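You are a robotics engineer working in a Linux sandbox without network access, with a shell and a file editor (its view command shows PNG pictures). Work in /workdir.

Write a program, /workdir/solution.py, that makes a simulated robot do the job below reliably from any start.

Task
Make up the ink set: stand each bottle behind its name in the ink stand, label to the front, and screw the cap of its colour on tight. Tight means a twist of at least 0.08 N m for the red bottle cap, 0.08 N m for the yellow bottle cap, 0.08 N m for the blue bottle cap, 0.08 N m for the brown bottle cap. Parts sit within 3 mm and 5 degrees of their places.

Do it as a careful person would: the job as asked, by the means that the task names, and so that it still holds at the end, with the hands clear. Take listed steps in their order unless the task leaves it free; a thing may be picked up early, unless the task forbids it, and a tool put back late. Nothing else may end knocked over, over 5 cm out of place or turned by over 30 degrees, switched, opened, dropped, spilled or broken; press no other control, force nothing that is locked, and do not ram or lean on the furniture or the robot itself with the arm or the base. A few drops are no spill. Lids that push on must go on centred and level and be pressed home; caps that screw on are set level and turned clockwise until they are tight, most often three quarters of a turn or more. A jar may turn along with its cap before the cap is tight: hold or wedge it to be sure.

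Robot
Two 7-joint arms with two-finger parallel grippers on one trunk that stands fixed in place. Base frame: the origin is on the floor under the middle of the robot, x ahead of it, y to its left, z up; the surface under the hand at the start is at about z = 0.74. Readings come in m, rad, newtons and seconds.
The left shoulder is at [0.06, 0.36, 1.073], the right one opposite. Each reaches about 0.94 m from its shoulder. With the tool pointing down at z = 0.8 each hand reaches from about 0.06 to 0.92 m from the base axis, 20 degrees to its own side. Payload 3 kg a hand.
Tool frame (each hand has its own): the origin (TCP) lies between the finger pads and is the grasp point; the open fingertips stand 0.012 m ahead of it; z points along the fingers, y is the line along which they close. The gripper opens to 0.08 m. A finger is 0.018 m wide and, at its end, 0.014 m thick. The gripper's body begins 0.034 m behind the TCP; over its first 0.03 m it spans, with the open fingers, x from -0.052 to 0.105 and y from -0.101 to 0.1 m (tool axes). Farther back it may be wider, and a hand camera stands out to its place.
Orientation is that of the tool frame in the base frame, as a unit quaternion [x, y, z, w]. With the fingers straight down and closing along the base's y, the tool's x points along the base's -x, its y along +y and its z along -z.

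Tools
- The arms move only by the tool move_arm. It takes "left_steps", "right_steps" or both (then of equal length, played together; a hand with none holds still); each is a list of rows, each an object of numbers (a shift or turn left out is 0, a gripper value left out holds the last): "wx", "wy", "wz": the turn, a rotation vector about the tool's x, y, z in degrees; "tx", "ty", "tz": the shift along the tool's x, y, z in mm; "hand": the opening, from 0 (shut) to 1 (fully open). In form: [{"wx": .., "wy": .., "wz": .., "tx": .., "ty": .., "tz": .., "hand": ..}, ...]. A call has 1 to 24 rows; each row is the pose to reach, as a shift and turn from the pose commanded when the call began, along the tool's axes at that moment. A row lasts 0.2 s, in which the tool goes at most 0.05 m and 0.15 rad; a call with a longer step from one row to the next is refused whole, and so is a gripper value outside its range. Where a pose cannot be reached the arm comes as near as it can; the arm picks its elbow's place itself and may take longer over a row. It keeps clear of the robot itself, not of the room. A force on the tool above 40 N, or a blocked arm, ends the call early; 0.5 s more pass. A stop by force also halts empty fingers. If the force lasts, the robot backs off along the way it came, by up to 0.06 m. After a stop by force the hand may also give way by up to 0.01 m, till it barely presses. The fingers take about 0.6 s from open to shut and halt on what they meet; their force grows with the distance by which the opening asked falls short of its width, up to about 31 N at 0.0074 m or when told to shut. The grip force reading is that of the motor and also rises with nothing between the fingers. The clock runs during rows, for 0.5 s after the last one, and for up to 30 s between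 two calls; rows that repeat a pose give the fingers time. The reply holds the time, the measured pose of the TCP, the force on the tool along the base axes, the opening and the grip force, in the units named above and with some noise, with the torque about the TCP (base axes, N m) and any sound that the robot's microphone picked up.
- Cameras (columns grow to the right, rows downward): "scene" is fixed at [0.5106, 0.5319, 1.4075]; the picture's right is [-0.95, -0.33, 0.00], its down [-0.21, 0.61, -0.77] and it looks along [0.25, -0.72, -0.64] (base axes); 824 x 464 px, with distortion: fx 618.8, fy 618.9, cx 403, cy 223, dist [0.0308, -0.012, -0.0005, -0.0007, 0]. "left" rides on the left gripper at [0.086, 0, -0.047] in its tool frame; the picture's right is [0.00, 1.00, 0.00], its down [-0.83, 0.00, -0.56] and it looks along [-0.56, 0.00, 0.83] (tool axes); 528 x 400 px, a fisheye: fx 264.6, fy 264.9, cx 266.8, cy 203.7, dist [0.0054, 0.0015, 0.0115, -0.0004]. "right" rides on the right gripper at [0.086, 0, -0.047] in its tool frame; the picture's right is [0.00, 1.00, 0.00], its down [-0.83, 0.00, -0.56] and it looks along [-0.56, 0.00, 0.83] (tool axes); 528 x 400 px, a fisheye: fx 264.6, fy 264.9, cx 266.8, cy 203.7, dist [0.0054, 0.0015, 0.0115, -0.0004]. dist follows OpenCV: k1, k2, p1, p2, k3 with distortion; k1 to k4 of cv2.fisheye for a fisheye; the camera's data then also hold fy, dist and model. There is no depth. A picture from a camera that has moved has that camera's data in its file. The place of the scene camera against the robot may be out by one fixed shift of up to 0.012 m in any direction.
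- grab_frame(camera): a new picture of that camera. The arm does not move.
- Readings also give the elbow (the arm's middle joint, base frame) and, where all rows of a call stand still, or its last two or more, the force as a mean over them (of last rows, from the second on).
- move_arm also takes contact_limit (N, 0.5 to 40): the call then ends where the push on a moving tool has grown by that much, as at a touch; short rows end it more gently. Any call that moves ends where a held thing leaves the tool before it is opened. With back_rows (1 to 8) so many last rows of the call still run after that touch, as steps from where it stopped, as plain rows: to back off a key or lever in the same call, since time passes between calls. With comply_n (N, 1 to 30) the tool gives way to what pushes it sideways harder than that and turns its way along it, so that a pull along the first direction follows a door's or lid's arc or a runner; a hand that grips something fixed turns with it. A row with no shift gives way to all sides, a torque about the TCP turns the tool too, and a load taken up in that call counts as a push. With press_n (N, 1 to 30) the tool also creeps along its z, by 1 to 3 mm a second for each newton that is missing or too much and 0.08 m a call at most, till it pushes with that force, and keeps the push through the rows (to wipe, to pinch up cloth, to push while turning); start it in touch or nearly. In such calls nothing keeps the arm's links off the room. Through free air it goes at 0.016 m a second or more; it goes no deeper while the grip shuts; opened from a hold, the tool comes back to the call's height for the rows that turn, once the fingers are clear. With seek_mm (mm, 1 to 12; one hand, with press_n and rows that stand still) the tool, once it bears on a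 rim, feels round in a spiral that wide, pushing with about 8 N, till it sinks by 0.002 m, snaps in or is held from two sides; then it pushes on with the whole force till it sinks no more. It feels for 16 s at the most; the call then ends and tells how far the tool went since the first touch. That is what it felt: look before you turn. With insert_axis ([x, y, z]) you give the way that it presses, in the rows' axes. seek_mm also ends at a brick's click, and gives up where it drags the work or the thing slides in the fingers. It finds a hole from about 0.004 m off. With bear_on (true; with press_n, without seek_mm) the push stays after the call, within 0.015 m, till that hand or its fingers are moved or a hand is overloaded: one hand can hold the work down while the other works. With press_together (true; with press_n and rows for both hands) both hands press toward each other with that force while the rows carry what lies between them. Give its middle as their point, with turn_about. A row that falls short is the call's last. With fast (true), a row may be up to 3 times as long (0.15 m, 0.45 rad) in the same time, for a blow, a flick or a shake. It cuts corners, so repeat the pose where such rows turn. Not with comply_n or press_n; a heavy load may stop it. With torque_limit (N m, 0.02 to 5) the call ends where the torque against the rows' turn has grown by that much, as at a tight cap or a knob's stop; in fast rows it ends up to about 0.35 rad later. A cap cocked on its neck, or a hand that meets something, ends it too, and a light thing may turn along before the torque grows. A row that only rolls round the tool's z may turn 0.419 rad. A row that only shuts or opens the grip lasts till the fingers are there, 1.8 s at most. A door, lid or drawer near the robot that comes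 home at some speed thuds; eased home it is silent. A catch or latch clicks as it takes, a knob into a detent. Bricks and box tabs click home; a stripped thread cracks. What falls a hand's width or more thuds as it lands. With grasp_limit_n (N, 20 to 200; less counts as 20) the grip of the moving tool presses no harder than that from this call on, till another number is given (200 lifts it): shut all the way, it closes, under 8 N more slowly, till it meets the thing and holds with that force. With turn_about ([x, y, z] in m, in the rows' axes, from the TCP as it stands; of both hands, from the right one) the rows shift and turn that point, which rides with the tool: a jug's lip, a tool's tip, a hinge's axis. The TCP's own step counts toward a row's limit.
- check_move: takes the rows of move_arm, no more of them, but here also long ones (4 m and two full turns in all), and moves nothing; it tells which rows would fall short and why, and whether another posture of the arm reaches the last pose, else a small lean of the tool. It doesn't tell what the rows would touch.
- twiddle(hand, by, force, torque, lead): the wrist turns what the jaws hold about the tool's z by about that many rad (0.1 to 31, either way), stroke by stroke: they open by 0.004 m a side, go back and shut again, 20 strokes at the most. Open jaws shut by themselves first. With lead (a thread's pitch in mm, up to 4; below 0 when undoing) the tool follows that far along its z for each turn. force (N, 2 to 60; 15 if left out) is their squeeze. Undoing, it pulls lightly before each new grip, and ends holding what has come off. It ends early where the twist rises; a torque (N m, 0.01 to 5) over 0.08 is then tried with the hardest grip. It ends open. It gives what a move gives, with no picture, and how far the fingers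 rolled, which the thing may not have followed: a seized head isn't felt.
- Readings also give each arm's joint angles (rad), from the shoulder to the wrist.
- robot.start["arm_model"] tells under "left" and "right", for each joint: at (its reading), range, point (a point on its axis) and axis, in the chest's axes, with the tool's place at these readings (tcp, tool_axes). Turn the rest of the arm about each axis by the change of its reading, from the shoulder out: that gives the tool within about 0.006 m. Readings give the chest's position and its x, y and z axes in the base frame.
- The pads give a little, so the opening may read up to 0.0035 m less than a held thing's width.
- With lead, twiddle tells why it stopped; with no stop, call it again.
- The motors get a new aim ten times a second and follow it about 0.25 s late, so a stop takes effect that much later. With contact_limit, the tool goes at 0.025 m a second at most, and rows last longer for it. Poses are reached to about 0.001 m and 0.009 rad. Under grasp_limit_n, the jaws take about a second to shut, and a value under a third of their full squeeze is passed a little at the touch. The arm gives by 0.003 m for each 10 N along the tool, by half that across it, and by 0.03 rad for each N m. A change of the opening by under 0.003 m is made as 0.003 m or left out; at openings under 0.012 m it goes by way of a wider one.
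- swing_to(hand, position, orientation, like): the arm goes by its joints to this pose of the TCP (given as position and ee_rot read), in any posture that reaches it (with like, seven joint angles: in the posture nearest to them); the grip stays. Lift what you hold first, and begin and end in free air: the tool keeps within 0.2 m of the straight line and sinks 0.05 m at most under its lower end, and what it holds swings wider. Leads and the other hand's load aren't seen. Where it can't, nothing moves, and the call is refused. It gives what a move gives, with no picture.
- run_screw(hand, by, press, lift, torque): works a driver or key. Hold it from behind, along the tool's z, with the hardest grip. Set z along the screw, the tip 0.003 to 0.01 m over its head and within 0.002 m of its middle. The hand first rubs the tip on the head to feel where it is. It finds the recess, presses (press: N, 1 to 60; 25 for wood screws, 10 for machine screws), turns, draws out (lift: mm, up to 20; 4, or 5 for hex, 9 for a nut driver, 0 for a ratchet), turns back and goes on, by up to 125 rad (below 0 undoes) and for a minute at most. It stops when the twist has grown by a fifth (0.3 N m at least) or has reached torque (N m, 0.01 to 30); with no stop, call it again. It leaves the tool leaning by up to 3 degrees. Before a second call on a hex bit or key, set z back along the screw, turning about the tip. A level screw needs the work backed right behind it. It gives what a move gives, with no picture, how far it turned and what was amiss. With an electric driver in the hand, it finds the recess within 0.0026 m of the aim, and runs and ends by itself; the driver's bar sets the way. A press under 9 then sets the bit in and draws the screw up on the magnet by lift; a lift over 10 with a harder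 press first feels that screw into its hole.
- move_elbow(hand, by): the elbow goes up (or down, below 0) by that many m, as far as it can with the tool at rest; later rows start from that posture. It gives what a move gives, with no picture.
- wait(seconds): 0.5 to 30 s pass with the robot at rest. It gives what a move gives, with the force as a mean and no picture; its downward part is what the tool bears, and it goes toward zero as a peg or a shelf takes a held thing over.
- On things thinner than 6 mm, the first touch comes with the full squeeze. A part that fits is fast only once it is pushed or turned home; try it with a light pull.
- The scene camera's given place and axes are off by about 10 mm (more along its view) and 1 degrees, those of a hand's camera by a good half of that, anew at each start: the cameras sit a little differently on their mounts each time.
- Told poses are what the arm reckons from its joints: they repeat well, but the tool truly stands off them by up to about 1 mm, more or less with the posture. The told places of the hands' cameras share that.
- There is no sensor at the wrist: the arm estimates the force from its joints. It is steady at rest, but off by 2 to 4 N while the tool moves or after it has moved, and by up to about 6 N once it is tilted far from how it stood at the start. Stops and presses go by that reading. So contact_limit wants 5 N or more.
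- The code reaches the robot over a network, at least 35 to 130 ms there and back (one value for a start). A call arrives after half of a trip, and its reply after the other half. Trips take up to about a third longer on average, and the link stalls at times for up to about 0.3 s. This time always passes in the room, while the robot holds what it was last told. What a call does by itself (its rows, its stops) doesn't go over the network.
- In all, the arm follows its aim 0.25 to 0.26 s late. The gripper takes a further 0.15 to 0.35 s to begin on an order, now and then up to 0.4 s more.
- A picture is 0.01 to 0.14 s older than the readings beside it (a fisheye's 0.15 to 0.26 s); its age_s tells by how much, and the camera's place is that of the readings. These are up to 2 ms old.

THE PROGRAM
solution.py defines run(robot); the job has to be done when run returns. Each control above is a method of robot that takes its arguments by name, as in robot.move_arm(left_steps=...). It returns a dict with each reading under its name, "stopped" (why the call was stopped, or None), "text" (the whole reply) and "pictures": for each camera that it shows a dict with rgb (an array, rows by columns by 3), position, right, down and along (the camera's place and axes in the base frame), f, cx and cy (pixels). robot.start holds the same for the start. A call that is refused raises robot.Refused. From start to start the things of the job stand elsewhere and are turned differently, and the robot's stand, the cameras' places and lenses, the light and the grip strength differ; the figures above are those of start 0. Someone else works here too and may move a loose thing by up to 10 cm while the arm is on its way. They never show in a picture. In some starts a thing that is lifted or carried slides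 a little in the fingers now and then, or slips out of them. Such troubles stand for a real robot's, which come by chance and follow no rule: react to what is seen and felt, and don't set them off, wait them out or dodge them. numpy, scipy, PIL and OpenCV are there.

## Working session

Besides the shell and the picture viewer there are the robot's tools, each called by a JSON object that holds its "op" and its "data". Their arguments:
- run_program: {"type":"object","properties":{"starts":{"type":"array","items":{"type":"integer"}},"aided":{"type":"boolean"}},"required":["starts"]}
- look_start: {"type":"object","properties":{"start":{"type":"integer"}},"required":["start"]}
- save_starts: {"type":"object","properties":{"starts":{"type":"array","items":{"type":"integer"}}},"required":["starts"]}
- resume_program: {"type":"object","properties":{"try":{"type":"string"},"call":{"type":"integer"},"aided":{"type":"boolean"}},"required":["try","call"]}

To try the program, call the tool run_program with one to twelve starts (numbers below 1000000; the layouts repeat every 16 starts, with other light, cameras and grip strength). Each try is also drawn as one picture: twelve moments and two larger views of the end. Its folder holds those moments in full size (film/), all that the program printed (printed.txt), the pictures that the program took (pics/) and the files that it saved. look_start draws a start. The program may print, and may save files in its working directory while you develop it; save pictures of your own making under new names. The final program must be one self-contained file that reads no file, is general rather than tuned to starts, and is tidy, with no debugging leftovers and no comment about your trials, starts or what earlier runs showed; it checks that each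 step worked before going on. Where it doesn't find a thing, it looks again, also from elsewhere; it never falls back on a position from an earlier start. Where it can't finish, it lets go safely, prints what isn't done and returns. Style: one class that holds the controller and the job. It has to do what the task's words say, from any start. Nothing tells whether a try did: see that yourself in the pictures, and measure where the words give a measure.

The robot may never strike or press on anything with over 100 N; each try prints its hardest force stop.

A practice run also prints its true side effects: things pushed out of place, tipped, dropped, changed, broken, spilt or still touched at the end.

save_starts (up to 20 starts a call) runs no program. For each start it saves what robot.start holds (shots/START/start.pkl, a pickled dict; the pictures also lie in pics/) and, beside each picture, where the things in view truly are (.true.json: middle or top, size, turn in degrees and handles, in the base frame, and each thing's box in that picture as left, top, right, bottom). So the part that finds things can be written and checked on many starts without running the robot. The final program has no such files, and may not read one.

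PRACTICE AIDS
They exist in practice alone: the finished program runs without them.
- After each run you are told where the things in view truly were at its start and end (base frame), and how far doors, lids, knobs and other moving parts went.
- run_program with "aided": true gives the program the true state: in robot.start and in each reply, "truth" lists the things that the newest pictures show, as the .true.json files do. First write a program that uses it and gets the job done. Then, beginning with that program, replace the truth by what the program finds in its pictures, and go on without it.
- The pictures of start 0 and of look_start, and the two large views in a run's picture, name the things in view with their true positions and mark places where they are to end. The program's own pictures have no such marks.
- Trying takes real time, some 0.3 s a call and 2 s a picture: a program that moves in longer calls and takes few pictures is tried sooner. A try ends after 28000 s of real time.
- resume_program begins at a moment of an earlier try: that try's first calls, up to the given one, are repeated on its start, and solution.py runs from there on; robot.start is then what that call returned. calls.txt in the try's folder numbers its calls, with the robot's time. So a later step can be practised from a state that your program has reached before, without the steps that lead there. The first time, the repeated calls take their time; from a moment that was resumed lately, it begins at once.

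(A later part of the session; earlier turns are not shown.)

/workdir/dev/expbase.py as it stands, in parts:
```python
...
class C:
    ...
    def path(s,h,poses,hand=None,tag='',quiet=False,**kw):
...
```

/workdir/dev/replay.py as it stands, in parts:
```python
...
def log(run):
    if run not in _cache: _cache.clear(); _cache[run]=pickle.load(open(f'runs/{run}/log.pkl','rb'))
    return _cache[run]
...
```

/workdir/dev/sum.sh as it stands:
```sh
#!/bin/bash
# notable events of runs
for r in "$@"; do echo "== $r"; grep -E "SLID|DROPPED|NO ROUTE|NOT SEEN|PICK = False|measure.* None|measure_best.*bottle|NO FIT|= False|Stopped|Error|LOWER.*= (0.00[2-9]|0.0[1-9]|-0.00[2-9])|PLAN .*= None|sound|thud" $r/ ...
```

{"op": "run_program", "data": {"starts": [456,457,458,459,460,461,462,463,464,465,466,468]}}

```text
start 456: the program ran to its end; ended at 1335 s after 806 calls; force stops 0; side effects: none; picture: runs/040_start456/film.png
truly, at the start (base frame, m): madder ink bottle middle [0.601, 0.28, 0.775], turned -64.0 degrees; weld ink bottle middle [0.619, 0.035, 0.775], turned -90.0 degrees; woad ink bottle middle [0.707, 0.153, 0.775], turned -158.0 degrees; walnut ink bottle middle [0.678, 0.302, 0.775], turned -113.0 degrees; red bottle cap middle [0.674, -0.158, 0.748], turned -79.0 degrees; yellow bottle cap middle [0.697, 0.017, 0.748], turned 152.0 degrees; blue bottle cap middle [0.817, -0.133, 0.748], turned -107.0 degrees; brown bottle cap middle [0.645, -0.066, 0.748], turned -60.0 degrees
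truly, at the end (base frame, m): madder ink bottle middle [0.78, 0.159, 0.783], turned -92.0 degrees; weld ink bottle middle [0.78, 0.107, 0.783], turned -92.0 degrees; woad ink bottle middle [0.78, 0.055, 0.783], turned -92.0 degrees; walnut ink bottle middle [0.78, 0.003, 0.783], turned -92.0 degrees; red bottle cap middle [0.78, 0.159, 0.813], turned -61.0 degrees; yellow bottle cap middle [0.78, 0.107, 0.813], turned 131.0 degrees; blue bottle cap middle [0.78, 0.055, 0.813], turned -99.0 degrees; brown bottle cap middle [0.78, 0.003, 0.813], turned -62.0 degrees; grooved cheek middle [0.61, -0.585, 0.75], turned -90.0 degrees; brush yoke middle [0.67, 0.52, 0.745], turned -87.0 degrees; grooved cheek middle [0.658, -0.585, 0.75], turned 90.0 degrees; mould divider middle [0.74, -0.515, 0.75], turned -87.0 degrees; mould divider middle [0.74, -0.562, 0.75], turned -92.0 degrees; hemp brush head middle [0.8, 0.469, 0.786], turned -90.0 degrees; flax brush head middle [0.8, 0.51, 0.786], turned -90.0 degrees; pine brush head middle [0.8, 0.428, 0.786], turned -90.0 degrees
{'SLID ': 0, 'TRUE SLIDE': 0, 'DROPPED': 0, 'NO ROUTE': 0, 'NOT SEEN': 0, 'PICK = False': 0, 'LOOK_FROM': 7, 'LOWER': 10, 'TURN_OVER': 0} The ink set is made up.

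start 457: the program ran to its end; ended at 820 s after 440 calls; force stops 0; side effects: none; picture: runs/040_start457/film.png
truly, at the start (base frame, m): madder ink bottle middle [0.739, 0.264, 0.775], turned 104.0 degrees; weld ink bottle middle [0.594, 0.07, 0.775], turned -171.0 degrees; woad ink bottle middle [0.586, 0.157, 0.775], turned -71.0 degrees; walnut ink bottle middle [0.729, 0.184, 0.775], turned -138.0 degrees; red bottle cap middle [0.54, -0.23, 0.748], turned -81.0 degrees; yellow bottle cap middle [0.622, -0.065, 0.748], turned 94.0 degrees; blue bottle cap middle [0.691, -0.272, 0.748], turned -46.0 degrees; brown bottle cap middle [0.57, -0.108, 0.748], turned -76.0 degrees; pine brush head middle [0.75, 0.328, 0.786], turned -90.0 degrees; hemp brush head middle [0.75, 0.369, 0.786], turned -90.0 degrees; brush yoke middle [0.62, 0.42, 0.745], turned -87.0 degrees; flax brush head middle [0.75, 0.41, 0.786], turned -90.0 degrees; heather brush head middle [0.75, 0.451, 0.786], turned -90.0 degrees; ink stand middle [0.73, -0.02, 0.754], turned -90.0 degrees; rush brush head middle [0.75, 0.492, 0.786], turned -90.0 degrees
truly, at the end (base frame, m): madder ink bottle middle [0.73, 0.058, 0.783], turned -91.0 degrees; weld ink bottle middle [0.73, 0.006, 0.783], turned -91.0 degrees; woad ink bottle middle [0.73, -0.046, 0.783], turned -92.0 degrees; walnut ink bottle middle [0.73, -0.098, 0.783], turned -91.0 degrees; red bottle cap middle [0.73, 0.058, 0.813], turned -72.0 degrees; yellow bottle cap middle [0.73, 0.006, 0.813], turned 103.0 degrees; blue bottle cap middle [0.73, -0.046, 0.813], turned -28.0 degrees; brown bottle cap middle [0.73, -0.098, 0.813], turned -88.0 degrees; brush yoke middle [0.62, 0.42, 0.745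], turned -87.0 degrees; rush brush head middle [0.75, 0.492, 0.786], turned -90.0 degrees; heather brush head middle [0.75, 0.451, 0.786], turned -90.0 degrees; flax brush head middle [0.75, 0.41, 0.786], turned -90.0 degrees; grooved cheek middle [0.56, -0.685, 0.75], turned -90.0 degrees; hemp brush head middle [0.75, 0.369, 0.786], turned -90.0 degrees; grooved cheek middle [0.608, -0.685, 0.75], turned 90.0 degrees; mould divider middle [0.69, -0.615, 0.75], turned -87.0 degrees
{'SLID ': 1, 'TRUE SLIDE': 0, 'DROPPED': 0, 'NO ROUTE': 0, 'NOT SEEN': 0, 'PICK = False': 0, 'LOOK_FROM': 5, 'LOWER': 9, 'TURN_OVER': 0} The ink set is made up.

start 458: the program ran to its end; ended at 794 s after 430 calls; force stops 0; side effects: none; picture: runs/040_start458/film.png
truly, at the start (base frame, m): madder ink bottle middle [0.735, 0.281, 0.775], turned -71.0 degrees; weld ink bottle middle [0.674, -0.01, 0.775], turned -103.0 degrees; woad ink bottle middle [0.65, 0.148, 0.775], turned 40.0 degrees; walnut ink bottle middle [0.82, 0.231, 0.775], turned -90.0 degrees; red bottle cap middle [0.6, -0.161, 0.748], turned -115.0 degrees; yellow bottle cap middle [0.692, -0.146, 0.748], turned 71.0 degrees; blue bottle cap middle [0.752, -0.259, 0.748], turned -95.0 degrees; brown bottle cap middle [0.644, -0.218, 0.748], turned -64.0 degrees; pine brush head middle [0.8, 0.328, 0.786], turned -90.0 degrees; hemp brush head middle [0.8, 0.369, 0.786], turned -90.0 degrees; brush yoke middle [0.67, 0.42, 0.745], turned -87.0 degrees; flax brush head middle [0.8, 0.41, 0.786], turned -90.0 degrees; heather brush head middle [0.8, 0.451, 0.786], turned -90.0 degrees; rush brush head middle [0.8, 0.492, 0.786], turned -90.0 degrees
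truly, at the end (base frame, m): madder ink bottle middle [0.78, 0.058, 0.783], turned -91.0 degrees; weld ink bottle middle [0.78, 0.006, 0.783], turned -91.0 degrees; woad ink bottle middle [0.78, -0.046, 0.783], turned -92.0 degrees; walnut ink bottle middle [0.779, -0.098, 0.783], turned -91.0 degrees; red bottle cap middle [0.78, 0.058, 0.813], turned -98.0 degrees; yellow bottle cap middle [0.78, 0.006, 0.813], turned 80.0 degrees; blue bottle cap middle [0.78, -0.046, 0.813], turned -87.0 degrees; brown bottle cap middle [0.779, -0.098, 0.813], turned -58.0 degrees; brush yoke middle [0.67, 0.42, 0.745], turned -87.0 degrees; grooved cheek middle [0.61, -0.685, 0.75], turned -90.0 degrees; grooved cheek middle [0.658, -0.685, 0.75], turned 90.0 degrees; rush brush head middle [0.8, 0.492, 0.786], turned -90.0 degrees; heather brush head middle [0.8, 0.451, 0.786], turned -90.0 degrees; flax brush head middle [0.8, 0.41, 0.786], turned -90.0 degrees; mould divider middle [0.74, -0.615, 0.75], turned -87.0 degrees; hemp brush head middle [0.8, 0.369, 0.786], turned -90.0 degrees
{'SLID ': 2, 'TRUE SLIDE': 0, 'DROPPED': 0, 'NO ROUTE': 0, 'NOT SEEN': 0, 'PICK = False': 0, 'LOOK_FROM': 4, 'LOWER': 10, 'TURN_OVER': 0} The ink set is made up.

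start 459: the program ran to its end; ended at 840 s after 471 calls; force stops 0; side effects: none; picture: runs/040_start459/film.png
truly, at the start (base frame, m): madder ink bottle middle [0.692, 0.36, 0.775], turned -110.0 degrees; weld ink bottle middle [0.7, 0.142, 0.775], turned 102.0 degrees; woad ink bottle middle [0.66, 0.254, 0.775], turned -92.0 degrees; walnut ink bottle middle [0.724, 0.25, 0.775], turned -108.0 degrees; red bottle cap middle [0.641, -0.197, 0.748], turned -86.0 degrees; yellow bottle cap middle [0.665, 0.038, 0.748], turned -65.0 degrees; blue bottle cap middle [0.721, -0.121, 0.748], turned -122.0 degrees; brown bottle cap middle [0.627, -0.022, 0.748], turned -94.0 degrees; ink stand middle [0.78, 0.08, 0.754], turned -90.0 degrees; pine brush head middle [0.8, 0.428, 0.786], turned -90.0 degrees; brush yoke middle [0.67, 0.52, 0.745], turned -87.0 degrees; hemp brush head middle [0.8, 0.469, 0.786], turned -90.0 degrees
truly, at the end (base frame, m): madder ink bottle middle [0.78, 0.158, 0.783], turned -92.0 degrees; weld ink bottle middle [0.78, 0.106, 0.783], turned -92.0 degrees; woad ink bottle middle [0.78, 0.054, 0.783], turned -92.0 degrees; walnut ink bottle middle [0.78, 0.002, 0.783], turned -92.0 degrees; red bottle cap middle [0.78, 0.158, 0.813], turned -68.0 degrees; yellow bottle cap middle [0.78, 0.106, 0.813], turned -68.0 degrees; blue bottle cap middle [0.78, 0.054, 0.813], turned -114.0 degrees; brown bottle cap middle [0.78, 0.002, 0.813], turned -98.0 degrees; grooved cheek middle [0.61, -0.585, 0.75], turned -90.0 degrees; brush yoke middle [0.67, 0.52, 0.745], turned -87.0 degrees; grooved cheek middle [0.658, -0.585, 0.75], turned 90.0 degrees; mould divider middle [0.74, -0.515, 0.75], turned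 -87.0 degrees; mould divider middle [0.74, -0.562, 0.75], turned -92.0 degrees; hemp brush head middle [0.8, 0.469, 0.786], turned -90.0 degrees; flax brush head middle [0.8, 0.51, 0.786], turned -90.0 degrees; pine brush head middle [0.8, 0.428, 0.786], turned -90.0 degrees
{'SLID ': 2, 'TRUE SLIDE': 0, 'DROPPED': 0, 'NO ROUTE': 0, 'NOT SEEN': 0, 'PICK = False': 0, 'LOOK_FROM': 11, 'LOWER': 13, 'TURN_OVER': 0} The ink set is made up.

start 460: the program ran to its end; ended at 1220 s after 832 calls; force stops 0; side effects: none; picture: runs/040_start460/film.png
truly, at the start (base frame, m): madder ink bottle middle [0.72, 0.286, 0.775], turned -82.0 degrees; weld ink bottle middle [0.784, 0.037, 0.775], turned 145.0 degrees; woad ink bottle middle [0.706, 0.167, 0.775], turned 29.0 degrees; walnut ink bottle middle [0.82, 0.186, 0.775], turned -58.0 degrees; red bottle cap middle [0.698, -0.221, 0.748], turned -116.0 degrees; yellow bottle cap middle [0.825, -0.143, 0.748], turned -105.0 degrees; blue bottle cap middle [0.702, -0.061, 0.748], turned -105.0 degrees; brown bottle cap middle [0.809, -0.09, 0.748], turned -110.0 degrees; pine brush head middle [0.9, 0.378, 0.786], turned -90.0 degrees; brush yoke middle [0.77, 0.47, 0.745], turned -87.0 degrees; hemp brush head middle [0.9, 0.419, 0.786], turned -90.0 degrees; ink stand middle [0.88, 0.03, 0.754], turned -90.0 degrees; flax brush head middle [0.9, 0.46, 0.786], turned -90.0 degrees
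truly, at the end (base frame, m): madder ink bottle middle [0.88, 0.108, 0.783], turned -92.0 degrees; weld ink bottle middle [0.88, 0.056, 0.783], turned -91.0 degrees; woad ink bottle middle [0.88, 0.004, 0.783], turned -91.0 degrees; walnut ink bottle middle [0.88, -0.048, 0.783], turned -92.0 degrees; red bottle cap middle [0.88, 0.108, 0.813], turned -97.0 degrees; yellow bottle cap middle [0.88, 0.056, 0.813], turned -88.0 degrees; blue bottle cap middle [0.88, 0.004, 0.813], turned -116.0 degrees; brown bottle cap middle [0.88, -0.048, 0.813], turned -72.0 degrees; grooved cheek middle [0.71, -0.635, 0.75], turned -90.0 degrees; brush yoke middle [0.77, 0.47, 0.745], turned -87.0 degrees; grooved cheek middle [0.758, -0.635, 0.75], turned 90.0 degrees
{'SLID ': 0, 'TRUE SLIDE': 0, 'DROPPED': 0, 'NO ROUTE': 0, 'NOT SEEN': 0, 'PICK = False': 0, 'LOOK_FROM': 2, 'LOWER': 12, 'TURN_OVER': 0} The ink set is made up.

start 461: the program ran to its end; ended at 1131 s after 622 calls; force stops 0; side effects: none; picture: runs/040_start461/film.png
truly, at the start (base frame, m): madder ink bottle middle [0.605, 0.345, 0.775], turned 37.0 degrees; weld ink bottle middle [0.55, 0.034, 0.775], turned -122.0 degrees; woad ink bottle middle [0.631, 0.199, 0.775], turned -122.0 degrees; walnut ink bottle middle [0.734, 0.272, 0.775], turned -107.0 degrees; red bottle cap middle [0.629, -0.177, 0.748], turned -53.0 degrees; yellow bottle cap middle [0.627, 0.054, 0.748], turned 144.0 degrees; blue bottle cap middle [0.659, -0.037, 0.748], turned -118.0 degrees; brown bottle cap middle [0.561, -0.094, 0.748], turned -116.0 degrees; pine brush head middle [0.75, 0.428, 0.786], turned -90.0 degrees; ink stand middle [0.73, 0.08, 0.754], turned -90.0 degrees; hemp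 brush head middle [0.75, 0.469, 0.786], turned -90.0 degrees; brush yoke middle [0.62, 0.52, 0.745], turned -87.0 degrees; flax brush head middle [0.75, 0.51, 0.786], turned -90.0 degrees; heather brush head middle [0.75, 0.551, 0.786], turned -90.0 degrees; mould divider middle [0.69, -0.515, 0.75], turned -87.0 degrees
truly, at the end (base frame, m): madder ink bottle middle [0.73, 0.158, 0.783], turned -92.0 degrees; weld ink bottle middle [0.73, 0.106, 0.783], turned -92.0 degrees; woad ink bottle middle [0.73, 0.054, 0.783], turned -92.0 degrees; walnut ink bottle middle [0.73, 0.002, 0.783], turned -92.0 degrees; red bottle cap middle [0.73, 0.158, 0.813], turned -35.0 degrees; yellow bottle cap middle [0.73, 0.106, 0.813], turned 142.0 degrees; blue bottle cap middle [0.73, 0.054, 0.813], turned -110.0 degrees; brown bottle cap middle [0.73, 0.002, 0.813], turned -117.0 degrees; grooved cheek middle [0.56, -0.585, 0.75], turned -90.0 degrees; brush yoke middle [0.62, 0.52, 0.745], turned -87.0 degrees; grooved cheek middle [0.608, -0.585, 0.75], turned 90.0 degrees; mould divider middle [0.69, -0.515, 0.75], turned -87.0 degrees; hemp brush head middle [0.75, 0.469, 0.786], turned -90.0 degrees; flax brush head middle [0.75, 0.51, 0.786], turned -90.0 degrees; pine brush head middle [0.75, 0.428, 0.786], turned -90.0 degrees; mould divider middle [0.69, -0.562, 0.75], turned -92.0 degrees
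{'SLID ': 2, 'TRUE SLIDE': 0, 'DROPPED': 0, 'NO ROUTE': 0, 'NOT SEEN': 0, 'PICK = False': 0, 'LOOK_FROM': 7, 'LOWER': 15, 'TURN_OVER': 0} The ink set is made up.

start 462: the program ran to its end; ended at 778 s after 435 calls; force stops 0; side effects: none; picture: runs/040_start462/film.png
truly, at the start (base frame, m): madder ink bottle middle [0.654, 0.148, 0.775], turned -67.0 degrees; weld ink bottle middle [0.667, -0.014, 0.775], turned -16.0 degrees; woad ink bottle middle [0.711, 0.051, 0.775], turned -68.0 degrees; walnut ink bottle middle [0.752, 0.16, 0.775], turned -98.0 degrees; red bottle cap middle [0.62, -0.232, 0.748], turned 45.0 degrees; yellow bottle cap middle [0.709, -0.091, 0.748], turned -24.0 degrees; blue bottle cap middle [0.65, -0.161, 0.748], turned 116.0 degrees; brown bottle cap middle [0.702, -0.299, 0.748], turned -115.0 degrees; brush yoke middle [0.67, 0.37, 0.745], turned -87.0 degrees; pine brush head middle [0.8, 0.278, 0.786], turned -90.0 degrees; hemp brush head middle [0.8, 0.319, 0.786], turned -90.0 degrees; ink stand middle [0.78, -0.07, 0.754], turned -90.0 degrees; flax brush head middle [0.8, 0.36, 0.786], turned -90.0 degrees; heather brush head middle [0.8, 0.401, 0.786], turned -90.0 degrees; ink set leaflet middle [0.947, -0.081, 0.873], turned -88.0 degrees
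truly, at the end (base frame, m): madder ink bottle middle [0.781, 0.007, 0.783], turned -91.0 degrees; weld ink bottle middle [0.781, -0.045, 0.783], turned -91.0 degrees; woad ink bottle middle [0.781, -0.097, 0.783], turned -91.0 degrees; walnut ink bottle middle [0.781, -0.149, 0.783], turned -91.0 degrees; red bottle cap middle [0.781, 0.007, 0.813], turned 64.0 degrees; yellow bottle cap middle [0.781, -0.045, 0.813], turned -6.0 degrees; blue bottle cap middle [0.781, -0.097, 0.813], turned 115.0 degrees; brown bottle cap middle [0.781, -0.149, 0.813], turned -106.0 degrees; brush yoke middle [0.67, 0.37, 0.745], turned -87.0 degrees; rush brush head middle [0.8, 0.442, 0.786], turned -90.0 degrees; heather brush head middle [0.8, 0.401, 0.786], turned -90.0 degrees; grooved cheek middle [0.61, -0.735, 0.75], turned -90.0 degrees; flax brush head middle [0.8, 0.36, 0.786], turned -90.0 degrees; grooved cheek middle [0.658, -0.735, 0.75], turned 90.0 degrees; mould divider middle [0.74, -0.665, 0.75], turned -87.0 degrees; hemp brush head middle [0.8, 0.319, 0.786], turned -90.0 degrees
{'SLID ': 0, 'TRUE SLIDE': 0, 'DROPPED': 0, 'NO ROUTE': 0, 'NOT SEEN': 0, 'PICK = False': 1, 'LOOK_FROM': 2, 'LOWER': 9, 'TURN_OVER': 0} The ink set is made up.

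start 463: the program ran to its end; ended at 829 s after 454 calls; force stops 0; side effects: none; picture: runs/040_start463/film.png
truly, at the start (base frame, m): madder ink bottle middle [0.702, 0.283, 0.775], turned -79.0 degrees; weld ink bottle middle [0.668, -0.006, 0.775], turned -117.0 degrees; woad ink bottle middle [0.693, 0.126, 0.775], turned -90.0 degrees; walnut ink bottle middle [0.758, 0.215, 0.775], turned -85.0 degrees; red bottle cap middle [0.598, -0.081, 0.748], turned -87.0 degrees; yellow bottle cap middle [0.603, -0.014, 0.748], turned 153.0 degrees; blue bottle cap middle [0.714, -0.09, 0.748], turned -50.0 degrees; brown bottle cap middle [0.737, -0.174, 0.748], turned -125.0 degrees; pine brush head middle [0.8, 0.378, 0.786], turned -90.0 degrees; hemp brush head middle [0.8, 0.419, 0.786], turned -90.0 degrees; brush yoke middle [0.67, 0.47, 0.745], turned -87.0 degrees; flax brush head middle [0.8, 0.46, 0.786], turned -90.0 degrees; heather brush head middle [0.8, 0.501, 0.786], turned -90.0 degrees; ink stand middle [0.78, 0.03, 0.754], turned -90.0 degrees; rush brush head middle [0.8, 0.542, 0.786], turned -90.0 degrees; ink set leaflet middle [0.95, 0.142, 0.873], turned -87.0 degrees
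truly, at the end (base frame, m): madder ink bottle middle [0.78, 0.108, 0.783], turned -92.0 degrees; weld ink bottle middle [0.78, 0.056, 0.783], turned -92.0 degrees; woad ink bottle middle [0.78, 0.004, 0.783], turned -92.0 degrees; walnut ink bottle middle [0.78, -0.048, 0.783], turned -92.0 degrees; red bottle cap middle [0.78, 0.108, 0.813], turned -69.0 degrees; yellow bottle cap middle [0.78, 0.056, 0.813], turned 161.0 degrees; blue bottle cap middle [0.78, 0.004, 0.813], turned -22.0 degrees; brown bottle cap middle [0.78, -0.048, 0.813], turned -127.0 degrees; brush yoke middle [0.67, 0.47, 0.745], turned -87.0 degrees; grooved cheek middle [0.61, -0.635, 0.75], turned -90.0 degrees; grooved cheek middle [0.658, -0.635, 0.75], turned 90.0 degrees; mould divider middle [0.74, -0.565, 0.75], turned -87.0 degrees; flax brush head middle [0.8, 0.46, 0.786], turned -90.0 degrees; heather brush head middle [0.8, 0.501, 0.786], turned -90.0 degrees; hemp brush head middle [0.8, 0.419, 0.786], turned -90.0 degrees; rush brush head middle [0.8, 0.542, 0.786], turned -90.0 degrees
{'SLID ': 0, 'TRUE SLIDE': 0, 'DROPPED': 0, 'NO ROUTE': 0, 'NOT SEEN': 0, 'PICK = False': 0, 'LOOK_FROM': 4, 'LOWER': 9, 'TURN_OVER': 0} The ink set is made up.

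start 464: the program ran to its end; ended at 895 s after 523 calls; force stops 0; side effects: none; picture: runs/040_start464/film.png
truly, at the start (base frame, m): madder ink bottle middle [0.744, 0.178, 0.775], turned -94.0 degrees; weld ink bottle middle [0.694, -0.018, 0.775], turned 112.0 degrees; woad ink bottle middle [0.675, 0.058, 0.775], turned -84.0 degrees; walnut ink bottle middle [0.821, 0.181, 0.775], turned 19.0 degrees; red bottle cap middle [0.698, -0.299, 0.748], turned -114.0 degrees; yellow bottle cap middle [0.702, -0.152, 0.748], turned 76.0 degrees; blue bottle cap middle [0.78, -0.23, 0.748], turned -58.0 degrees; brown bottle cap middle [0.753, -0.145, 0.748], turned -75.0 degrees; brush yoke middle [0.72, 0.37, 0.745], turned -87.0 degrees; pine brush head middle [0.85, 0.278, 0.786], turned -90.0 degrees; hemp brush head middle [0.85, 0.319, 0.786], turned -90.0 degrees
truly, at the end (base frame, m): madder ink bottle middle [0.83, 0.008, 0.783], turned -92.0 degrees; weld ink bottle middle [0.83, -0.044, 0.783], turned -92.0 degrees; woad ink bottle middle [0.83, -0.096, 0.783], turned -92.0 degrees; walnut ink bottle middle [0.83, -0.148, 0.783], turned -92.0 degrees; red bottle cap middle [0.83, 0.008, 0.813], turned -96.0 degrees; yellow bottle cap middle [0.83, -0.044, 0.813], turned 74.0 degrees; blue bottle cap middle [0.83, -0.096, 0.813], turned -70.0 degrees; brown bottle cap middle [0.83, -0.148, 0.813], turned -57.0 degrees; brush yoke middle [0.72, 0.37, 0.745], turned -87.0 degrees; grooved cheek middle [0.66, -0.735, 0.75], turned -90.0 degrees; rush brush head middle [0.85, 0.442, 0.786], turned -90.0 degrees; heather brush head middle [0.85, 0.401, 0.786], turned -90.0 degrees; grooved cheek middle [0.708, -0.735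, 0.75], turned 90.0 degrees
{'SLID ': 0, 'TRUE SLIDE': 0, 'DROPPED': 0, 'NO ROUTE': 0, 'NOT SEEN': 0, 'PICK = False': 0, 'LOOK_FROM': 5, 'LOWER': 10, 'TURN_OVER': 0} The ink set is made up.

start 465: the program ran to its end; ended at 780 s after 417 calls; force stops 0; side effects: none; picture: runs/040_start465/film.png
truly, at the start (base frame, m): madder ink bottle middle [0.656, 0.204, 0.775], turned -70.0 degrees; weld ink bottle middle [0.659, 0.025, 0.775], turned -104.0 degrees; woad ink bottle middle [0.635, 0.12, 0.775], turned -73.0 degrees; walnut ink bottle middle [0.712, 0.109, 0.775], turned -77.0 degrees; red bottle cap middle [0.55, -0.241, 0.748], turned -66.0 degrees; yellow bottle cap middle [0.622, -0.162, 0.748], turned -98.0 degrees; blue bottle cap middle [0.709, -0.253, 0.748], turned -107.0 degrees; brown bottle cap middle [0.661, -0.208, 0.748], turned -91.0 degrees; pine brush head middle [0.75, 0.278, 0.786], turned -90.0 degrees; hemp brush head middle [0.75, 0.319, 0.786], turned -90.0 degrees; flax brush head middle [0.75, 0.36, 0.786], turned -90.0 degrees; ink stand middle [0.73, -0.07, 0.754], turned -90.0 degrees; brush yoke middle [0.62, 0.37, 0.745], turned -87.0 degrees; heather brush head middle [0.75, 0.401, 0.786], turned -90.0 degrees; rush brush head middle [0.75, 0.442, 0.786], turned -90.0 degrees
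truly, at the end (base frame, m): madder ink bottle middle [0.73, 0.009, 0.783], turned -92.0 degrees; weld ink bottle middle [0.73, -0.043, 0.783], turned -92.0 degrees; woad ink bottle middle [0.73, -0.095, 0.783], turned -91.0 degrees; walnut ink bottle middle [0.73, -0.147, 0.783], turned -92.0 degrees; red bottle cap middle [0.73, 0.009, 0.813], turned -48.0 degrees; yellow bottle cap middle [0.73, -0.043, 0.813], turned -90.0 degrees; blue bottle cap middle [0.73, -0.095, 0.813], turned -129.0 degrees; brown bottle cap middle [0.73, -0.147, 0.813], turned -83.0 degrees; brush yoke middle [0.62, 0.37, 0.745], turned -87.0 degrees; rush brush head middle [0.75, 0.442, 0.786], turned -90.0 degrees; heather brush head middle [0.75, 0.401, 0.786], turned -90.0 degrees; flax brush head middle [0.75, 0.36, 0.786], turned -90.0 degrees; hemp brush head middle [0.75, 0.319, 0.786], turned -90.0 degrees; grooved cheek middle [0.56, -0.735, 0.75], turned -90.0 degrees; mould divider middle [0.69, -0.665, 0.75], turned -87.0 degrees; grooved cheek middle [0.608, -0.735, 0.75], turned 90.0 degrees
{'SLID ': 0, 'TRUE SLIDE': 0, 'DROPPED': 0, 'NO ROUTE': 0, 'NOT SEEN': 0, 'PICK = False': 0, 'LOOK_FROM': 2, 'LOWER': 8, 'TURN_OVER': 0} The ink set is made up.

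start 466: the program ran to its end; ended at 922 s after 543 calls; force stops 0; side effects: none; picture: runs/040_start466/film.png
truly, at the start (base frame, m): madder ink bottle middle [0.769, 0.318, 0.775], turned -75.0 degrees; weld ink bottle middle [0.738, 0.098, 0.775], turned 107.0 degrees; woad ink bottle middle [0.647, 0.09, 0.775], turned -112.0 degrees; walnut ink bottle middle [0.67, 0.167, 0.775], turned -23.0 degrees; red bottle cap middle [0.664, -0.126, 0.748], turned -110.0 degrees; yellow bottle cap middle [0.671, 0.001, 0.748], turned 108.0 degrees; blue bottle cap middle [0.822, -0.197, 0.748], turned -55.0 degrees; brown bottle cap middle [0.741, -0.054, 0.748], turned -122.0 degrees; ink stand middle [0.83, 0.03, 0.754], turned -90.0 degrees
truly, at the end (base frame, m): madder ink bottle middle [0.83, 0.108, 0.783], turned -92.0 degrees; weld ink bottle middle [0.83, 0.056, 0.783], turned -92.0 degrees; woad ink bottle middle [0.83, 0.004, 0.783], turned -92.0 degrees; walnut ink bottle middle [0.83, -0.048, 0.783], turned -91.0 degrees; red bottle cap middle [0.83, 0.108, 0.813], turned -92.0 degrees; yellow bottle cap middle [0.83, 0.056, 0.813], turned 117.0 degrees; blue bottle cap middle [0.83, 0.004, 0.813], turned -37.0 degrees; brown bottle cap middle [0.83, -0.048, 0.813], turned -124.0 degrees; grooved cheek middle [0.66, -0.635, 0.75], turned -90.0 degrees; brush yoke middle [0.72, 0.47, 0.745], turned -87.0 degrees; grooved cheek middle [0.708, -0.635, 0.75], turned 90.0 degrees; mould divider middle [0.79, -0.565, 0.75], turned -87.0 degrees; flax brush head middle [0.85, 0.46, 0.786], turned -90.0 degrees; heather brush head middle [0.85, 0.501, 0.786], turned -90.0 degrees; mould divider middle [0.79, -0.612, 0.75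], turned -92.0 degrees; hemp brush head middle [0.85, 0.419, 0.786], turned -90.0 degrees
{'SLID ': 0, 'TRUE SLIDE': 0, 'DROPPED': 0, 'NO ROUTE': 0, 'NOT SEEN': 0, 'PICK = False': 0, 'LOOK_FROM': 8, 'LOWER': 10, 'TURN_OVER': 0} The ink set is made up.

start 468: the program ran to its end; ended at 831 s after 454 calls; force stops 0; side effects: none; picture: runs/040_start468/film.png
truly, at the start (base frame, m): madder ink bottle middle [0.605, 0.35, 0.775], turned -76.0 degrees; weld ink bottle middle [0.616, 0.178, 0.775], turned -154.0 degrees; woad ink bottle middle [0.67, 0.283, 0.775], turned 68.0 degrees; walnut ink bottle middle [0.803, 0.372, 0.775], turned -100.0 degrees; red bottle cap middle [0.62, -0.06, 0.748], turned -63.0 degrees; yellow bottle cap middle [0.612, 0.05, 0.748], turned -112.0 degrees; blue bottle cap middle [0.755, -0.116, 0.748], turned -41.0 degrees; brown bottle cap middle [0.691, 0.008, 0.748], turned -58.0 degrees; ink stand middle [0.78, 0.13, 0.754], turned -90.0 degrees; pine brush head middle [0.8, 0.478, 0.786], turned -90.0 degrees; brush yoke middle [0.67, 0.57, 0.745], turned -87.0 degrees
truly, at the end (base frame, m): madder ink bottle middle [0.78, 0.209, 0.783], turned -92.0 degrees; weld ink bottle middle [0.78, 0.157, 0.783], turned -92.0 degrees; woad ink bottle middle [0.78, 0.105, 0.783], turned -92.0 degrees; walnut ink bottle middle [0.78, 0.053, 0.783], turned -92.0 degrees; red bottle cap middle [0.78, 0.209, 0.813], turned -34.0 degrees; yellow bottle cap middle [0.78, 0.157, 0.813], turned -103.0 degrees; blue bottle cap middle [0.78, 0.105, 0.813], turned -42.0 degrees; brown bottle cap middle [0.78, 0.053, 0.813], turned -79.0 degrees; grooved cheek middle [0.61, -0.535, 0.75], turned -90.0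 degrees; grooved cheek middle [0.658, -0.535, 0.75], turned 90.0 degrees; brush yoke middle [0.67, 0.57, 0.745], turned -87.0 degrees; mould divider middle [0.74, -0.465, 0.75], turned -87.0 degrees; mould divider middle [0.74, -0.512, 0.75], turned -92.0 degrees; mould divider middle [0.74, -0.559, 0.75], turned -88.0 degrees; pine brush head middle [0.8, 0.478, 0.786], turned -90.0 degrees; hemp brush head middle [0.8, 0.519, 0.786], turned -90.0 degrees
{'SLID ': 1, 'TRUE SLIDE': 0, 'DROPPED': 0, 'NO ROUTE': 0, 'NOT SEEN': 0, 'PICK = False': 0, 'LOOK_FROM': 3, 'LOWER': 11, 'TURN_OVER': 0} The ink set is made up.
```

```bash
cd /workdir && grep -h "CARRY.*bottle" runs/040_*/trace.txt | sed -E 's/ +/ /g' | awk '{print $3,$6,$8,$10,$12,$14}' | paste - - - - | column -t; echo; grep -h "CARRY.*cap" runs/040_*/trace.txt | sed -E 's/ +/ /g' | awk '{print $3,$6,$8,$10,$12,$14}' | paste - - - - | column -t; grep -E "TWISTS|PLAN_STROKES" runs/040_start456/trace.txt | cut -c1-400; W=150 dev/sum.sh runs/040_start459 runs/040_start461
```

```text
 261.9   PLAN_STROKES yellow cap = (left,[779.8 106.6 821.5  40.    0.    0. ],[779.8 106.6 820.5 -80.    0.    0. ]) 
 361.5   TWISTS [0.0, 0.0, 0.04, 0.04, 0.0, 0.26, 0.35, 0.17, 0.16]
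 398.4   PLAN_STROKES brown cap = (right,[779.6   4.1 822.6  90.    8.    0. ],[779.6   4.1 821.6 -30.    8.    0. ]) 
 544.7   TWISTS [0.0, 0.01, 0.0, 0.0, 0.0, -0.01, 0.08, 0.03, 0.08, 0.08, 0.05, 0.16, 0.12, 0.05, 0.13]
 576.5   PLAN_STROKES blue cap = (left,[779.8  56.2 821.5  40.    0.    0. ],[779.8  56.2 820.5 -80.    0.    0. ]) 
 684.9   TWISTS [-0.03, 0.01, 0.0, 0.0, -0.02, 0.17, 0.21, 0.18, 0.13]
 718.7   PLAN_STROKES red cap = (left,[780.2 158.5 821.5  40.    0.    0. ],[780.2 158.5 820.5 -80.    0.    0. ]) 
 909.0   TWISTS [0.1, 0.05, -0.02, 0.02, 0.08, 0.05, 0.13, 0.09, 0.05, 0.1, 0.03, 0.08, 0.24, 0.02, 0.09, 0.16, 0.06, 0.05, 0.06, 0.05, 0.08]
 910.5   PLAN_STROKES red cap = (left,[780.3 158.3 821.5  40.    0.    0. ],[780.3 158.3 820.5 -80.    0.    0. ]) 
1031.7   TWISTS [0.07, 0.03, 0.03, 0.03, 0.03, 0.08, 0.1, 0.04, 0.05, 0.12, 0.06, 0.1, 0.09, 0.09, 0.05]
1033.3   PLAN_STROKES red cap = (left,[780.3 158.3 821.5  40.    0.    0. ],[780.3 158.3 820.5 -80.    0.    0. ]) 
1152.4   TWISTS [0.11, 0.07, 0.07, 0.07, 0.04, 0.08, 0.05, 0.05, 0.11, 0.19, 0.08, 0.07, 0.11, 0.08, 0.07]
1154.0   PLAN_STROKES red cap = (left,[780.5 158.9 821.5  40.    0.    0. ],[780.5 158.9 820.5 -80.    0.    0. ]) 
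1273.1   TWISTS [0.05, 0.01, 0.05, 0.07, 0.08, 0.06, 0.05, 0.07, 0.08, 0.08, 0.1, 0.02, 0.05, 0.15, 0.09]
1274.7   PLAN_STROKES red cap = (left,[780.4 159.  821.5  40.    0.    0. ],[780.4 159.  820.5 -80.    0.    0. ]) 
1327.6   TWISTS [0.16, 0.05, 0.08, 0.13, 0.15, 0.1]
== runs/040_start459
 136.6  SLID view22 [ 0.2  0.  -2.5] [-0.   0.   4.9]
 176.1  SLID view29 [-1.7  0.2  0.4] [-0.   0.   2.9]
 179.6  LOWER [783.5   2.2 818.3  -3.2   8.    0. ] = 0.0205 
 184.1  LOWER [783.5   2.3 819.3  -3.1   8.1   0. ] = 0.0194 
 189.8  LOWER [784.    2.3 819.7  -3.3   8.1   0. ] = 0.0194 
 228.5  LOWER [780.9  54.5 818.1 -30.   15.    0. ] = 0.0180 
 261.2  LOWER [781.8 159.  818.2 -20.8   8.2   0. ] = 0.0182 
 572.3    stand view60 NO FIT
== runs/040_start461
 172.8  LOWER [732.5   2.  817.3  20.1   7.8   0. ] = 0.0189 
 576.1  SLID view52 [ -2.6  -1.3 -13.8] [ 0.  0. -0.]
 581.8  LOWER [728.7   2.7 840.   29.5  -0.1   0. ] = -0.0029 
 587.9  SLID view53 [ 2.3  1.3 13.9] [-0. -0. -0.]
 688.2  LOWER [728.1   2.4 816.9  19.8   7.7   0. ] = 0.0178 bash: column: command not found
bash: column: command not found
```

```bash
cd /workdir && for k in bottle cap; do grep -h "CARRY.*$k" runs/040_*/trace.txt | sed -E 's/ +/ /g; s/^ //' | awk '{printf "%s/%s/%s/%s/%s  ", $6,$8,$10,$12,$14} END {print ""}' | fold -w 200; echo; done; for r in runs/040_* runs/039_* runs/037_*; do echo -n "${r:5}: "; grep -E "TWISTS" $r/trace.txt | sed -E 's/.*TWISTS //' | python3 -c "
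import sys
print(' | '.join(('%d: '%len(l))+' '.join(str(x) for x in l[-3:]) for l in map(lambda s: eval(s.replace('np.float64','')),sys.stdin)))"; done; grep -n -i "twist\|torque" NOTES* notes* 2>/dev/null | head
```

```text
-161/44/280/0/120  -156/44/275/0/135  -180/44/370/0/120  -103/43/520/0/225  -137/43/265/0/120  -145/44/400/0/135  -81/44/505/0/465  -80/17/185/0/0  -80/43/325/0/120  -174/44/355/0/120  -184/44/520/0/1
20  -103/44/430/0/135  -99/18/435/0/0  -159/44/370/0/120  -81/44/210/0/105  -148/44/490/0/150  -158/44/550/0/125  -89/44/445/0/120  -161/44/415/0/165  -100/17/145/0/0  -102/44/190/0/135  -175/17/135/0
/0  -101/44/265/0/120  -120/37/295/0/275  -130/44/295/0/120  -180/44/370/0/120  -99/44/325/0/150  -78/44/490/0/470  -126/17/145/0/0  -131/44/370/0/120  -99/46/255/0/245  -100/44/235/0/120  -113/44/215
/0/140  -155/43/430/0/420  -143/44/475/0/120  -105/17/285/0/0  -82/43/400/0/255  -112/44/220/0/120  -88/44/295/0/120  -131/43/520/0/495  -80/44/430/0/135  -155/44/335/0/165  -88/43/355/0/135  -136/17/
175/0/0  -100/44/190/0/135  -99/18/290/0/0  -101/44/310/0/195  -155/44/370/0/120  -129/44/505/0/495  -98/44/445/0/120  -117/44/475/0/120  -183/44/310/0/125  -160/45/490/0/350  -63/43/340/0/165  -93/17
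/185/0/0  -80/44/155/0/120  -164/43/250/0/120  -109/43/550/0/450  -154/44/415/0/165  -110/17/225/0/0  -101/44/280/0/120  

-83/109/350/270/300  -134/109/425/240/270  -100/109/530/480/510  -133/109/635/255/280  -175/109/455/255/280  -160/109/365/270/300  -190/108/650/255/280  -140/109/635/255/280  -88/109/395/270/295  -180
/109/530/285/310  -134/108/455/225/250  -133/109/560/495/525  -114/109/365/300/330  -156/109/410/225/255  -149/109/560/225/255  -137/109/665/270/300  -179/108/395/180/205  -115/109/380/175/205  -182/1
09/680/195/220  -100/17/240/0/0  -100/109/275/210/235  -103/109/275/240/270  -116/109/410/255/280  -167/109/470/250/280  -164/125/415/380/405  -129/109/680/540/565  -170/109/470/255/285  -155/109/455/
225/255  -130/109/335/240/270  -159/109/515/255/280  -119/109/545/240/265  -176/109/395/270/300  -181/109/485/270/300  -112/109/380/210/240  -141/109/485/210/235  -78/109/285/250/280  -127/109/350/240
/270  -144/109/485/450/480  -145/109/635/240/270  -108/109/350/285/310  -154/110/515/240/270  -176/109/575/270/295  -129/109/500/255/280  -158/109/365/255/285  -165/109/470/195/225  -162/109/575/240/2
65  -124/108/545/210/235  -168/109/395/300/330  -89/109/335/255/280  -160/109/590/270/300  -102/17/240/0/0  -100/109/365/285/310  

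040_start456: 9: 0.35 0.17 0.16 | 15: 0.12 0.05 0.13 | 9: 0.21 0.18 0.13 | 21: 0.06 0.05 0.08 | 15: 0.09 0.09 0.05 | 15: 0.11 0.08 0.07 | 15: 0.05 0.15 0.09 | 6: 0.13 0.15 0.1
040_start457: 9: 0.17 0.22 0.17 | 8: 0.24 0.18 0.22 | 9: 0.1 0.15 0.18 | 9: 0.14 0.14 0.13
040_start458: 9: 0.16 0.1 0.14 | 8: 0.16 0.13 0.19 | 9: 0.44 0.12 0.18 | 8: 0.17 0.22 0.14
040_start459: 9: 0.16 0.14 0.1 | 9: 0.17 0.19 0.17 | 13: 0.16 0.07 0.17 | 9: 0.19 0.17 0.12
040_start460: 17: 0.13 -0.03 0.29 | 29: 0.12 0.07 0.12 | 14: 0.07 0.19 0.3 | 42: 0.12 0.18 0.27
040_start461: 15: 0.13 0.09 0.14 | 8: 0.15 0.07 0.13 | 18: 0.22 0.23 0.19 | 17: 0.32 0.22 0.29
040_start462: 8: 0.22 0.18 0.21 | 9: 0.2 0.28 0.14 | 12: 0.05 0.12 0.12 | 8: 0.13 0.08 0.19
040_start463: 9: 0.12 0.15 0.14 | 9: 0.17 0.14 0.15 | 8: 0.11 0.12 0.17 | 19: 0.28 -0.05 0.23
040_start464: 9: 0.19 0.19 0.24 | 13: 0.14 0.25 0.25 | 10: 0.12 0.18 0.31 | 15: 0.06 0.23 0.16
040_start465: 9: 0.09 0.25 0.25 | 8: 0.19 0.22 0.14 | 9: 0.23 0.17 0.22 | 9: 0.15 0.2 0.16
040_start466: 14: 0.15 0.16 0.23 | 14: 0.06 0.11 0.19 | 9: 0.11 0.17 0.14 | 15: 0.05 0.15 0.16
040_start468: 9: 0.33 0.29 0.18 | 9: 0.16 0.22 0.3 | 9: 0.02 0.14 0.25 | 9: 0.14 0.15 0.13
039_start452: 9: 0.43 0.15 0.18 | 9: 0.22 0.16 0.34 | 12: 0.21 0.13 0.2 | 12: 0.14 0.12 0.17
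037_start379: 9: 0.14 0.22 0.13 | 9: 0.11 0.19 0.15 | 9: 0.12 0.23 0.12 | 9: 0.19 0.18 0.09
037_start381: 12: 0.46 0.15 0.23 | 9: 0.18 0.16 0.18 | 8: 0.27 0.11 0.15 | 18: 0.31 0.23 0.23
037_start382: 9: 0.39 0.22 0.16 | 8: 0.17 0.3 0.07 | 21: 0.12 -0.2 0.11 | 15: 0.15 0.07 0.12 | 12: 0.16 0.14 0.13
037_start383: 8: 0.06 0.14 0.13 | 9: 0.18 0.24 0.16 | 9: 0.17 0.11 0.08 | 8: 0.07 0.25 0.21
037_start384: 10: 0.16 0.13 0.23 | 15: 0.08 0.14 0.19 | 15: 0.16 0.15 0.09 | 10: -0.08 0.19 0.44
037_start386: 10: 0.21 0.09 0.18 | 11: 0.1 0.12 0.21 | 9: 0.06 0.16 0.12 | 15: -0.04 0.14 0.16
037_start387: 9: 0.19 0.19 0.19 | 9: 0.26 0.13 0.06 | 9: 0.28 0.14 0.21 | 9: 0.06 0.12 0.24
037_start390: 9: 0.07 0.21 0.19 | 14: 0.18 0.31 0.22 | 8: 0.2 0.22 0.21 | 9: 0.14 0.16 0.18
037_start391: 11: 0.07 0.22 0.16 | 11: 0.1 0.18 0.18 | 15: 0.28 0.33 0.15 | 19: 0.39 0.27 0.25
037_start396: 19: 0.16 0.17 0.22 | 31: 0.2 0.14 0.19 | 15: 0.07 0.25 0.22 | 47: 0.14 0.2 0.16
037_start412: 19: 0.14 0.1 0.27 | 14: 0.27 0.25 0.28 | 29: 0.14 0.02 0.12 | 4: 0.14 0.06 0.19 | 42: 0.21 0.13 0.3
037_start428: 25: 0.17 0.17 0.13 | 30: -0.08 0.17 0.24 | 15: 0.2 0.22 0.22 | 46: 0.28 0.13 0.22
NOTES.md:10:- torque reading noise ~.1 Nm; force noise 1-2N; position stiction ~.5mm; quaternion 3 decimals
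NOTES.md:12:- left twist (azimuth - arm azimuth) in [-209,119], right [-119,209]
```

```bash
cd /workdir; grep -E "PLAN \(.*cap|LOWER|CAP_LIFT|MOVE" runs/040_start456/trace.txt | tail -32 | cut -c1-200; awk '$2>715 && $2<800' runs/040_start456/calls.txt | paste - - - - - - | head -20
```

```text
 158.8  LOWER [779.7  54.2 817.5  20.    8.2   0. ] = 0.0169 
 163.8  LOWER [779.7  54.2 817.5  20.    8.2   0. ] = 0.0001 
 195.1  LOWER [779.6 158.4 817.9 -20.5   7.9   0. ] = -0.0007 
 225.6   MOVE left False [779.9   1.7 815.1  20.3   7.9   0. ] err [ 0.6 -0.  21.2] [-0.5  0.2 -0.3] F [-1.0, 1.1, 0.6] Tz 0.03 op 0.019 stopped in row 8 (left hand): the force on the tool changed by 
 225.6  LOWER [779.9   1.7 818.1  20.3   7.9   0. ] = 0.0182 
 230.8  LOWER [779.9   1.7 818.1  20.3   7.9   0. ] = -0.0002 
 234.3  PLAN (red cap,yellow cap,blue cap,brown cap) = plan(yellow cap left home [697.3  16.3 754.    0.    0.    0. ] -> [780.1 106.2 825.  -20.    0.    0. ]) cpu 0.4
 256.9   MOVE left False [779.8 106.8 822.3 -20.    0.3   0. ] err [ 0.  -0.4  3. ] [ 0.1 -0.   0.1] F [-0.5, -0.9, 0.7] Tz 0.2 op 0.0267 stopped in row 11 (left hand): the force on the tool changed b
 256.9  LOWER [779.8 106.8 825.3 -20.    0.3   0. ] = 0.0000 
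 266.6   CAP_LIFT left yellow cap = 0.0063 
 363.1   CAP_LIFT left yellow cap = 0.0005 
 363.1  PLAN (red cap,blue cap,brown cap) = plan(brown cap right home [645.7 -65.4 755.1  30.    8.    0. ] -> [780.2   2.7 826.1  29.8   8.    0. ]) cpu 0.2
 393.6  LOWER [779.5   3.8 826.3  29.8   8.    0. ] = 0.0004 
 403.1   CAP_LIFT right brown cap = 0.0061 
 546.2   CAP_LIFT right brown cap = 0.0007 
 546.2  PLAN (red cap,blue cap) = plan(blue cap right home [ 817.5 -132.2  755.9   20.    15.     0. ] -> [780.   56.3 826.9  29.8  15.    0. ]) cpu 0.1
 571.5   MOVE right False [780.5  56.4 823.5  29.8  15.    0. ] err [0.2 0.3 3.9] [-0.  -0.1 -0.2] F [-0.7, 1.3, -1.0] Tz -0.06 op 0.0267 stopped in row 11 (right hand): the force on the tool changed 
 571.5  LOWER [780.5  56.4 826.5  29.8  15.    0. ] = 0.0009 
 589.0   CAP_LIFT left blue cap = 0.0060 
 686.5   CAP_LIFT left blue cap = 0.0002 
 686.5  PLAN (red cap) = plan(red cap left home [ 674.7 -157.8  755.1  -40.     8.     0. ] -> [780.3 159.  826.1 -20.2   8.    0. ]) cpu 0.1
 713.9  LOWER [779.9 158.5 826.1 -20.2   7.9   0. ] = 0.0005 
 723.7   CAP_LIFT left red cap = 0.0057 
 910.5   CAP_LIFT left red cap = 0.0002 
 913.8   CAP_LIFT left red cap = 0.0003 
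1033.3   CAP_LIFT left red cap = 0.0008 
1036.5   CAP_LIFT left red cap = 0.0002 
1154.0   CAP_LIFT left red cap = 0.0002 
1157.2   CAP_LIFT left red cap = 0.0005 
1274.7   CAP_LIFT left red cap = 0.0003 
1277.9   CAP_LIFT left red cap = 0.0004 
1329.2   CAP_LIFT left red cap = 0.0008 
403 715.3 s move_arm	404 716.1 s move_arm	405 717.1 s move_arm	406 718.7 s move_arm	407 719.5 s move_arm	408 723.7 s move_arm
409 723.8 s grab_frame	410 725.1 s move_arm	411 727.1 s move_arm	412 727.9 s move_arm	413 729.1 s move_arm	414 732.9 s move_arm
415 734.0 s wait	416 735.1 s move_arm	417 738.9 s move_arm	418 740.3 s move_arm	419 744.1 s move_arm	420 745.2 s wait
421 746.4 s move_arm	422 750.2 s move_arm	423 751.4 s move_arm	424 755.2 s move_arm	425 756.2 s wait	426 757.4 s move_arm
427 761.2 s move_arm	428 762.6 s move_arm	429 766.4 s move_arm	430 767.5 s wait	431 768.5 s move_arm	432 772.3 s move_arm
433 773.7 s move_arm	434 777.5 s move_arm	435 778.5 s wait	436 779.7 s move_arm	437 783.5 s move_arm	438 784.7 s move_arm
439 788.5 s move_arm	440 789.6 s wait	441 790.6 s move_arm	442 794.4 s move_arm	443 795.8 s move_arm	444 799.5 s move_arm
```

```bash
cd /workdir && for r in runs/033_start344 runs/036_start376; do grep -E "TWISTS|PLAN_STROKES" $r/trace.txt | grep -A1 "red cap" | cut -c1-200; done; awk '$2>900 && $2<916' runs/040_start456/calls.txt | paste - - - - - -
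python - <<'E'
import sys,pickle; sys.path.insert(0,'dev')
from replay import *
L=log('040_start456')
i=[k for k,e in enumerate(L) if 909<e[2]['t']<911][0]; print(i,L[i][2]['t'])
snap=pickle.loads(L[i][2]['snap'])
keep={k:snap[k] for k in ('aim','pose','mount','grey','stand','stand_for','leaflet','slots','things','held')}
import base64
open('/tmp/snap.txt','w').write(base64.b64encode(pickle.dumps(keep)).decode())
print(len(open('/tmp/snap.txt').read()))
E
```

```text
 713.8   PLAN_STROKES red cap = (left,[780.1 158.3 821.5  40.    0.    0. ],[780.1 158.3 820.5 -80.    0.    0. ]) 
 868.1   TWISTS [-0.02, 0.0, 0.01, 0.0, 0.0, 0.05, 0.04, 0.09, 0.09, 0.07, 0.06, 0.12, 0.03, 0.09, 0.25, 0.16, 0.1]
 682.0   PLAN_STROKES red cap = (left,[779.  159.  821.5  40.    0.    0. ],[779.  159.  820.5 -80.    0.    0. ]) 
 869.4   TWISTS [-0.01, 0.01, -0.01, 0.04, 0.01, 0.09, 0.14, 0.06, 0.05, 0.06, 0.03, -0.01, 0.1, 0.08, 0.1, 0.09, 0.07, 0.2, 0.22, 0.17]
510 900.7 s wait	511 901.9 s move_arm	512 904.3 s move_arm	513 905.5 s move_arm	514 906.7 s move_arm	515 907.8 s wait
516 909.0 s move_arm	517 910.5 s move_arm	518 910.6 s grab_frame	519 911.6 s move_arm	520 913.8 s move_arm	521 913.8 s grab_frame
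522 915.1 s move_arm					
60 910.5
3800
```

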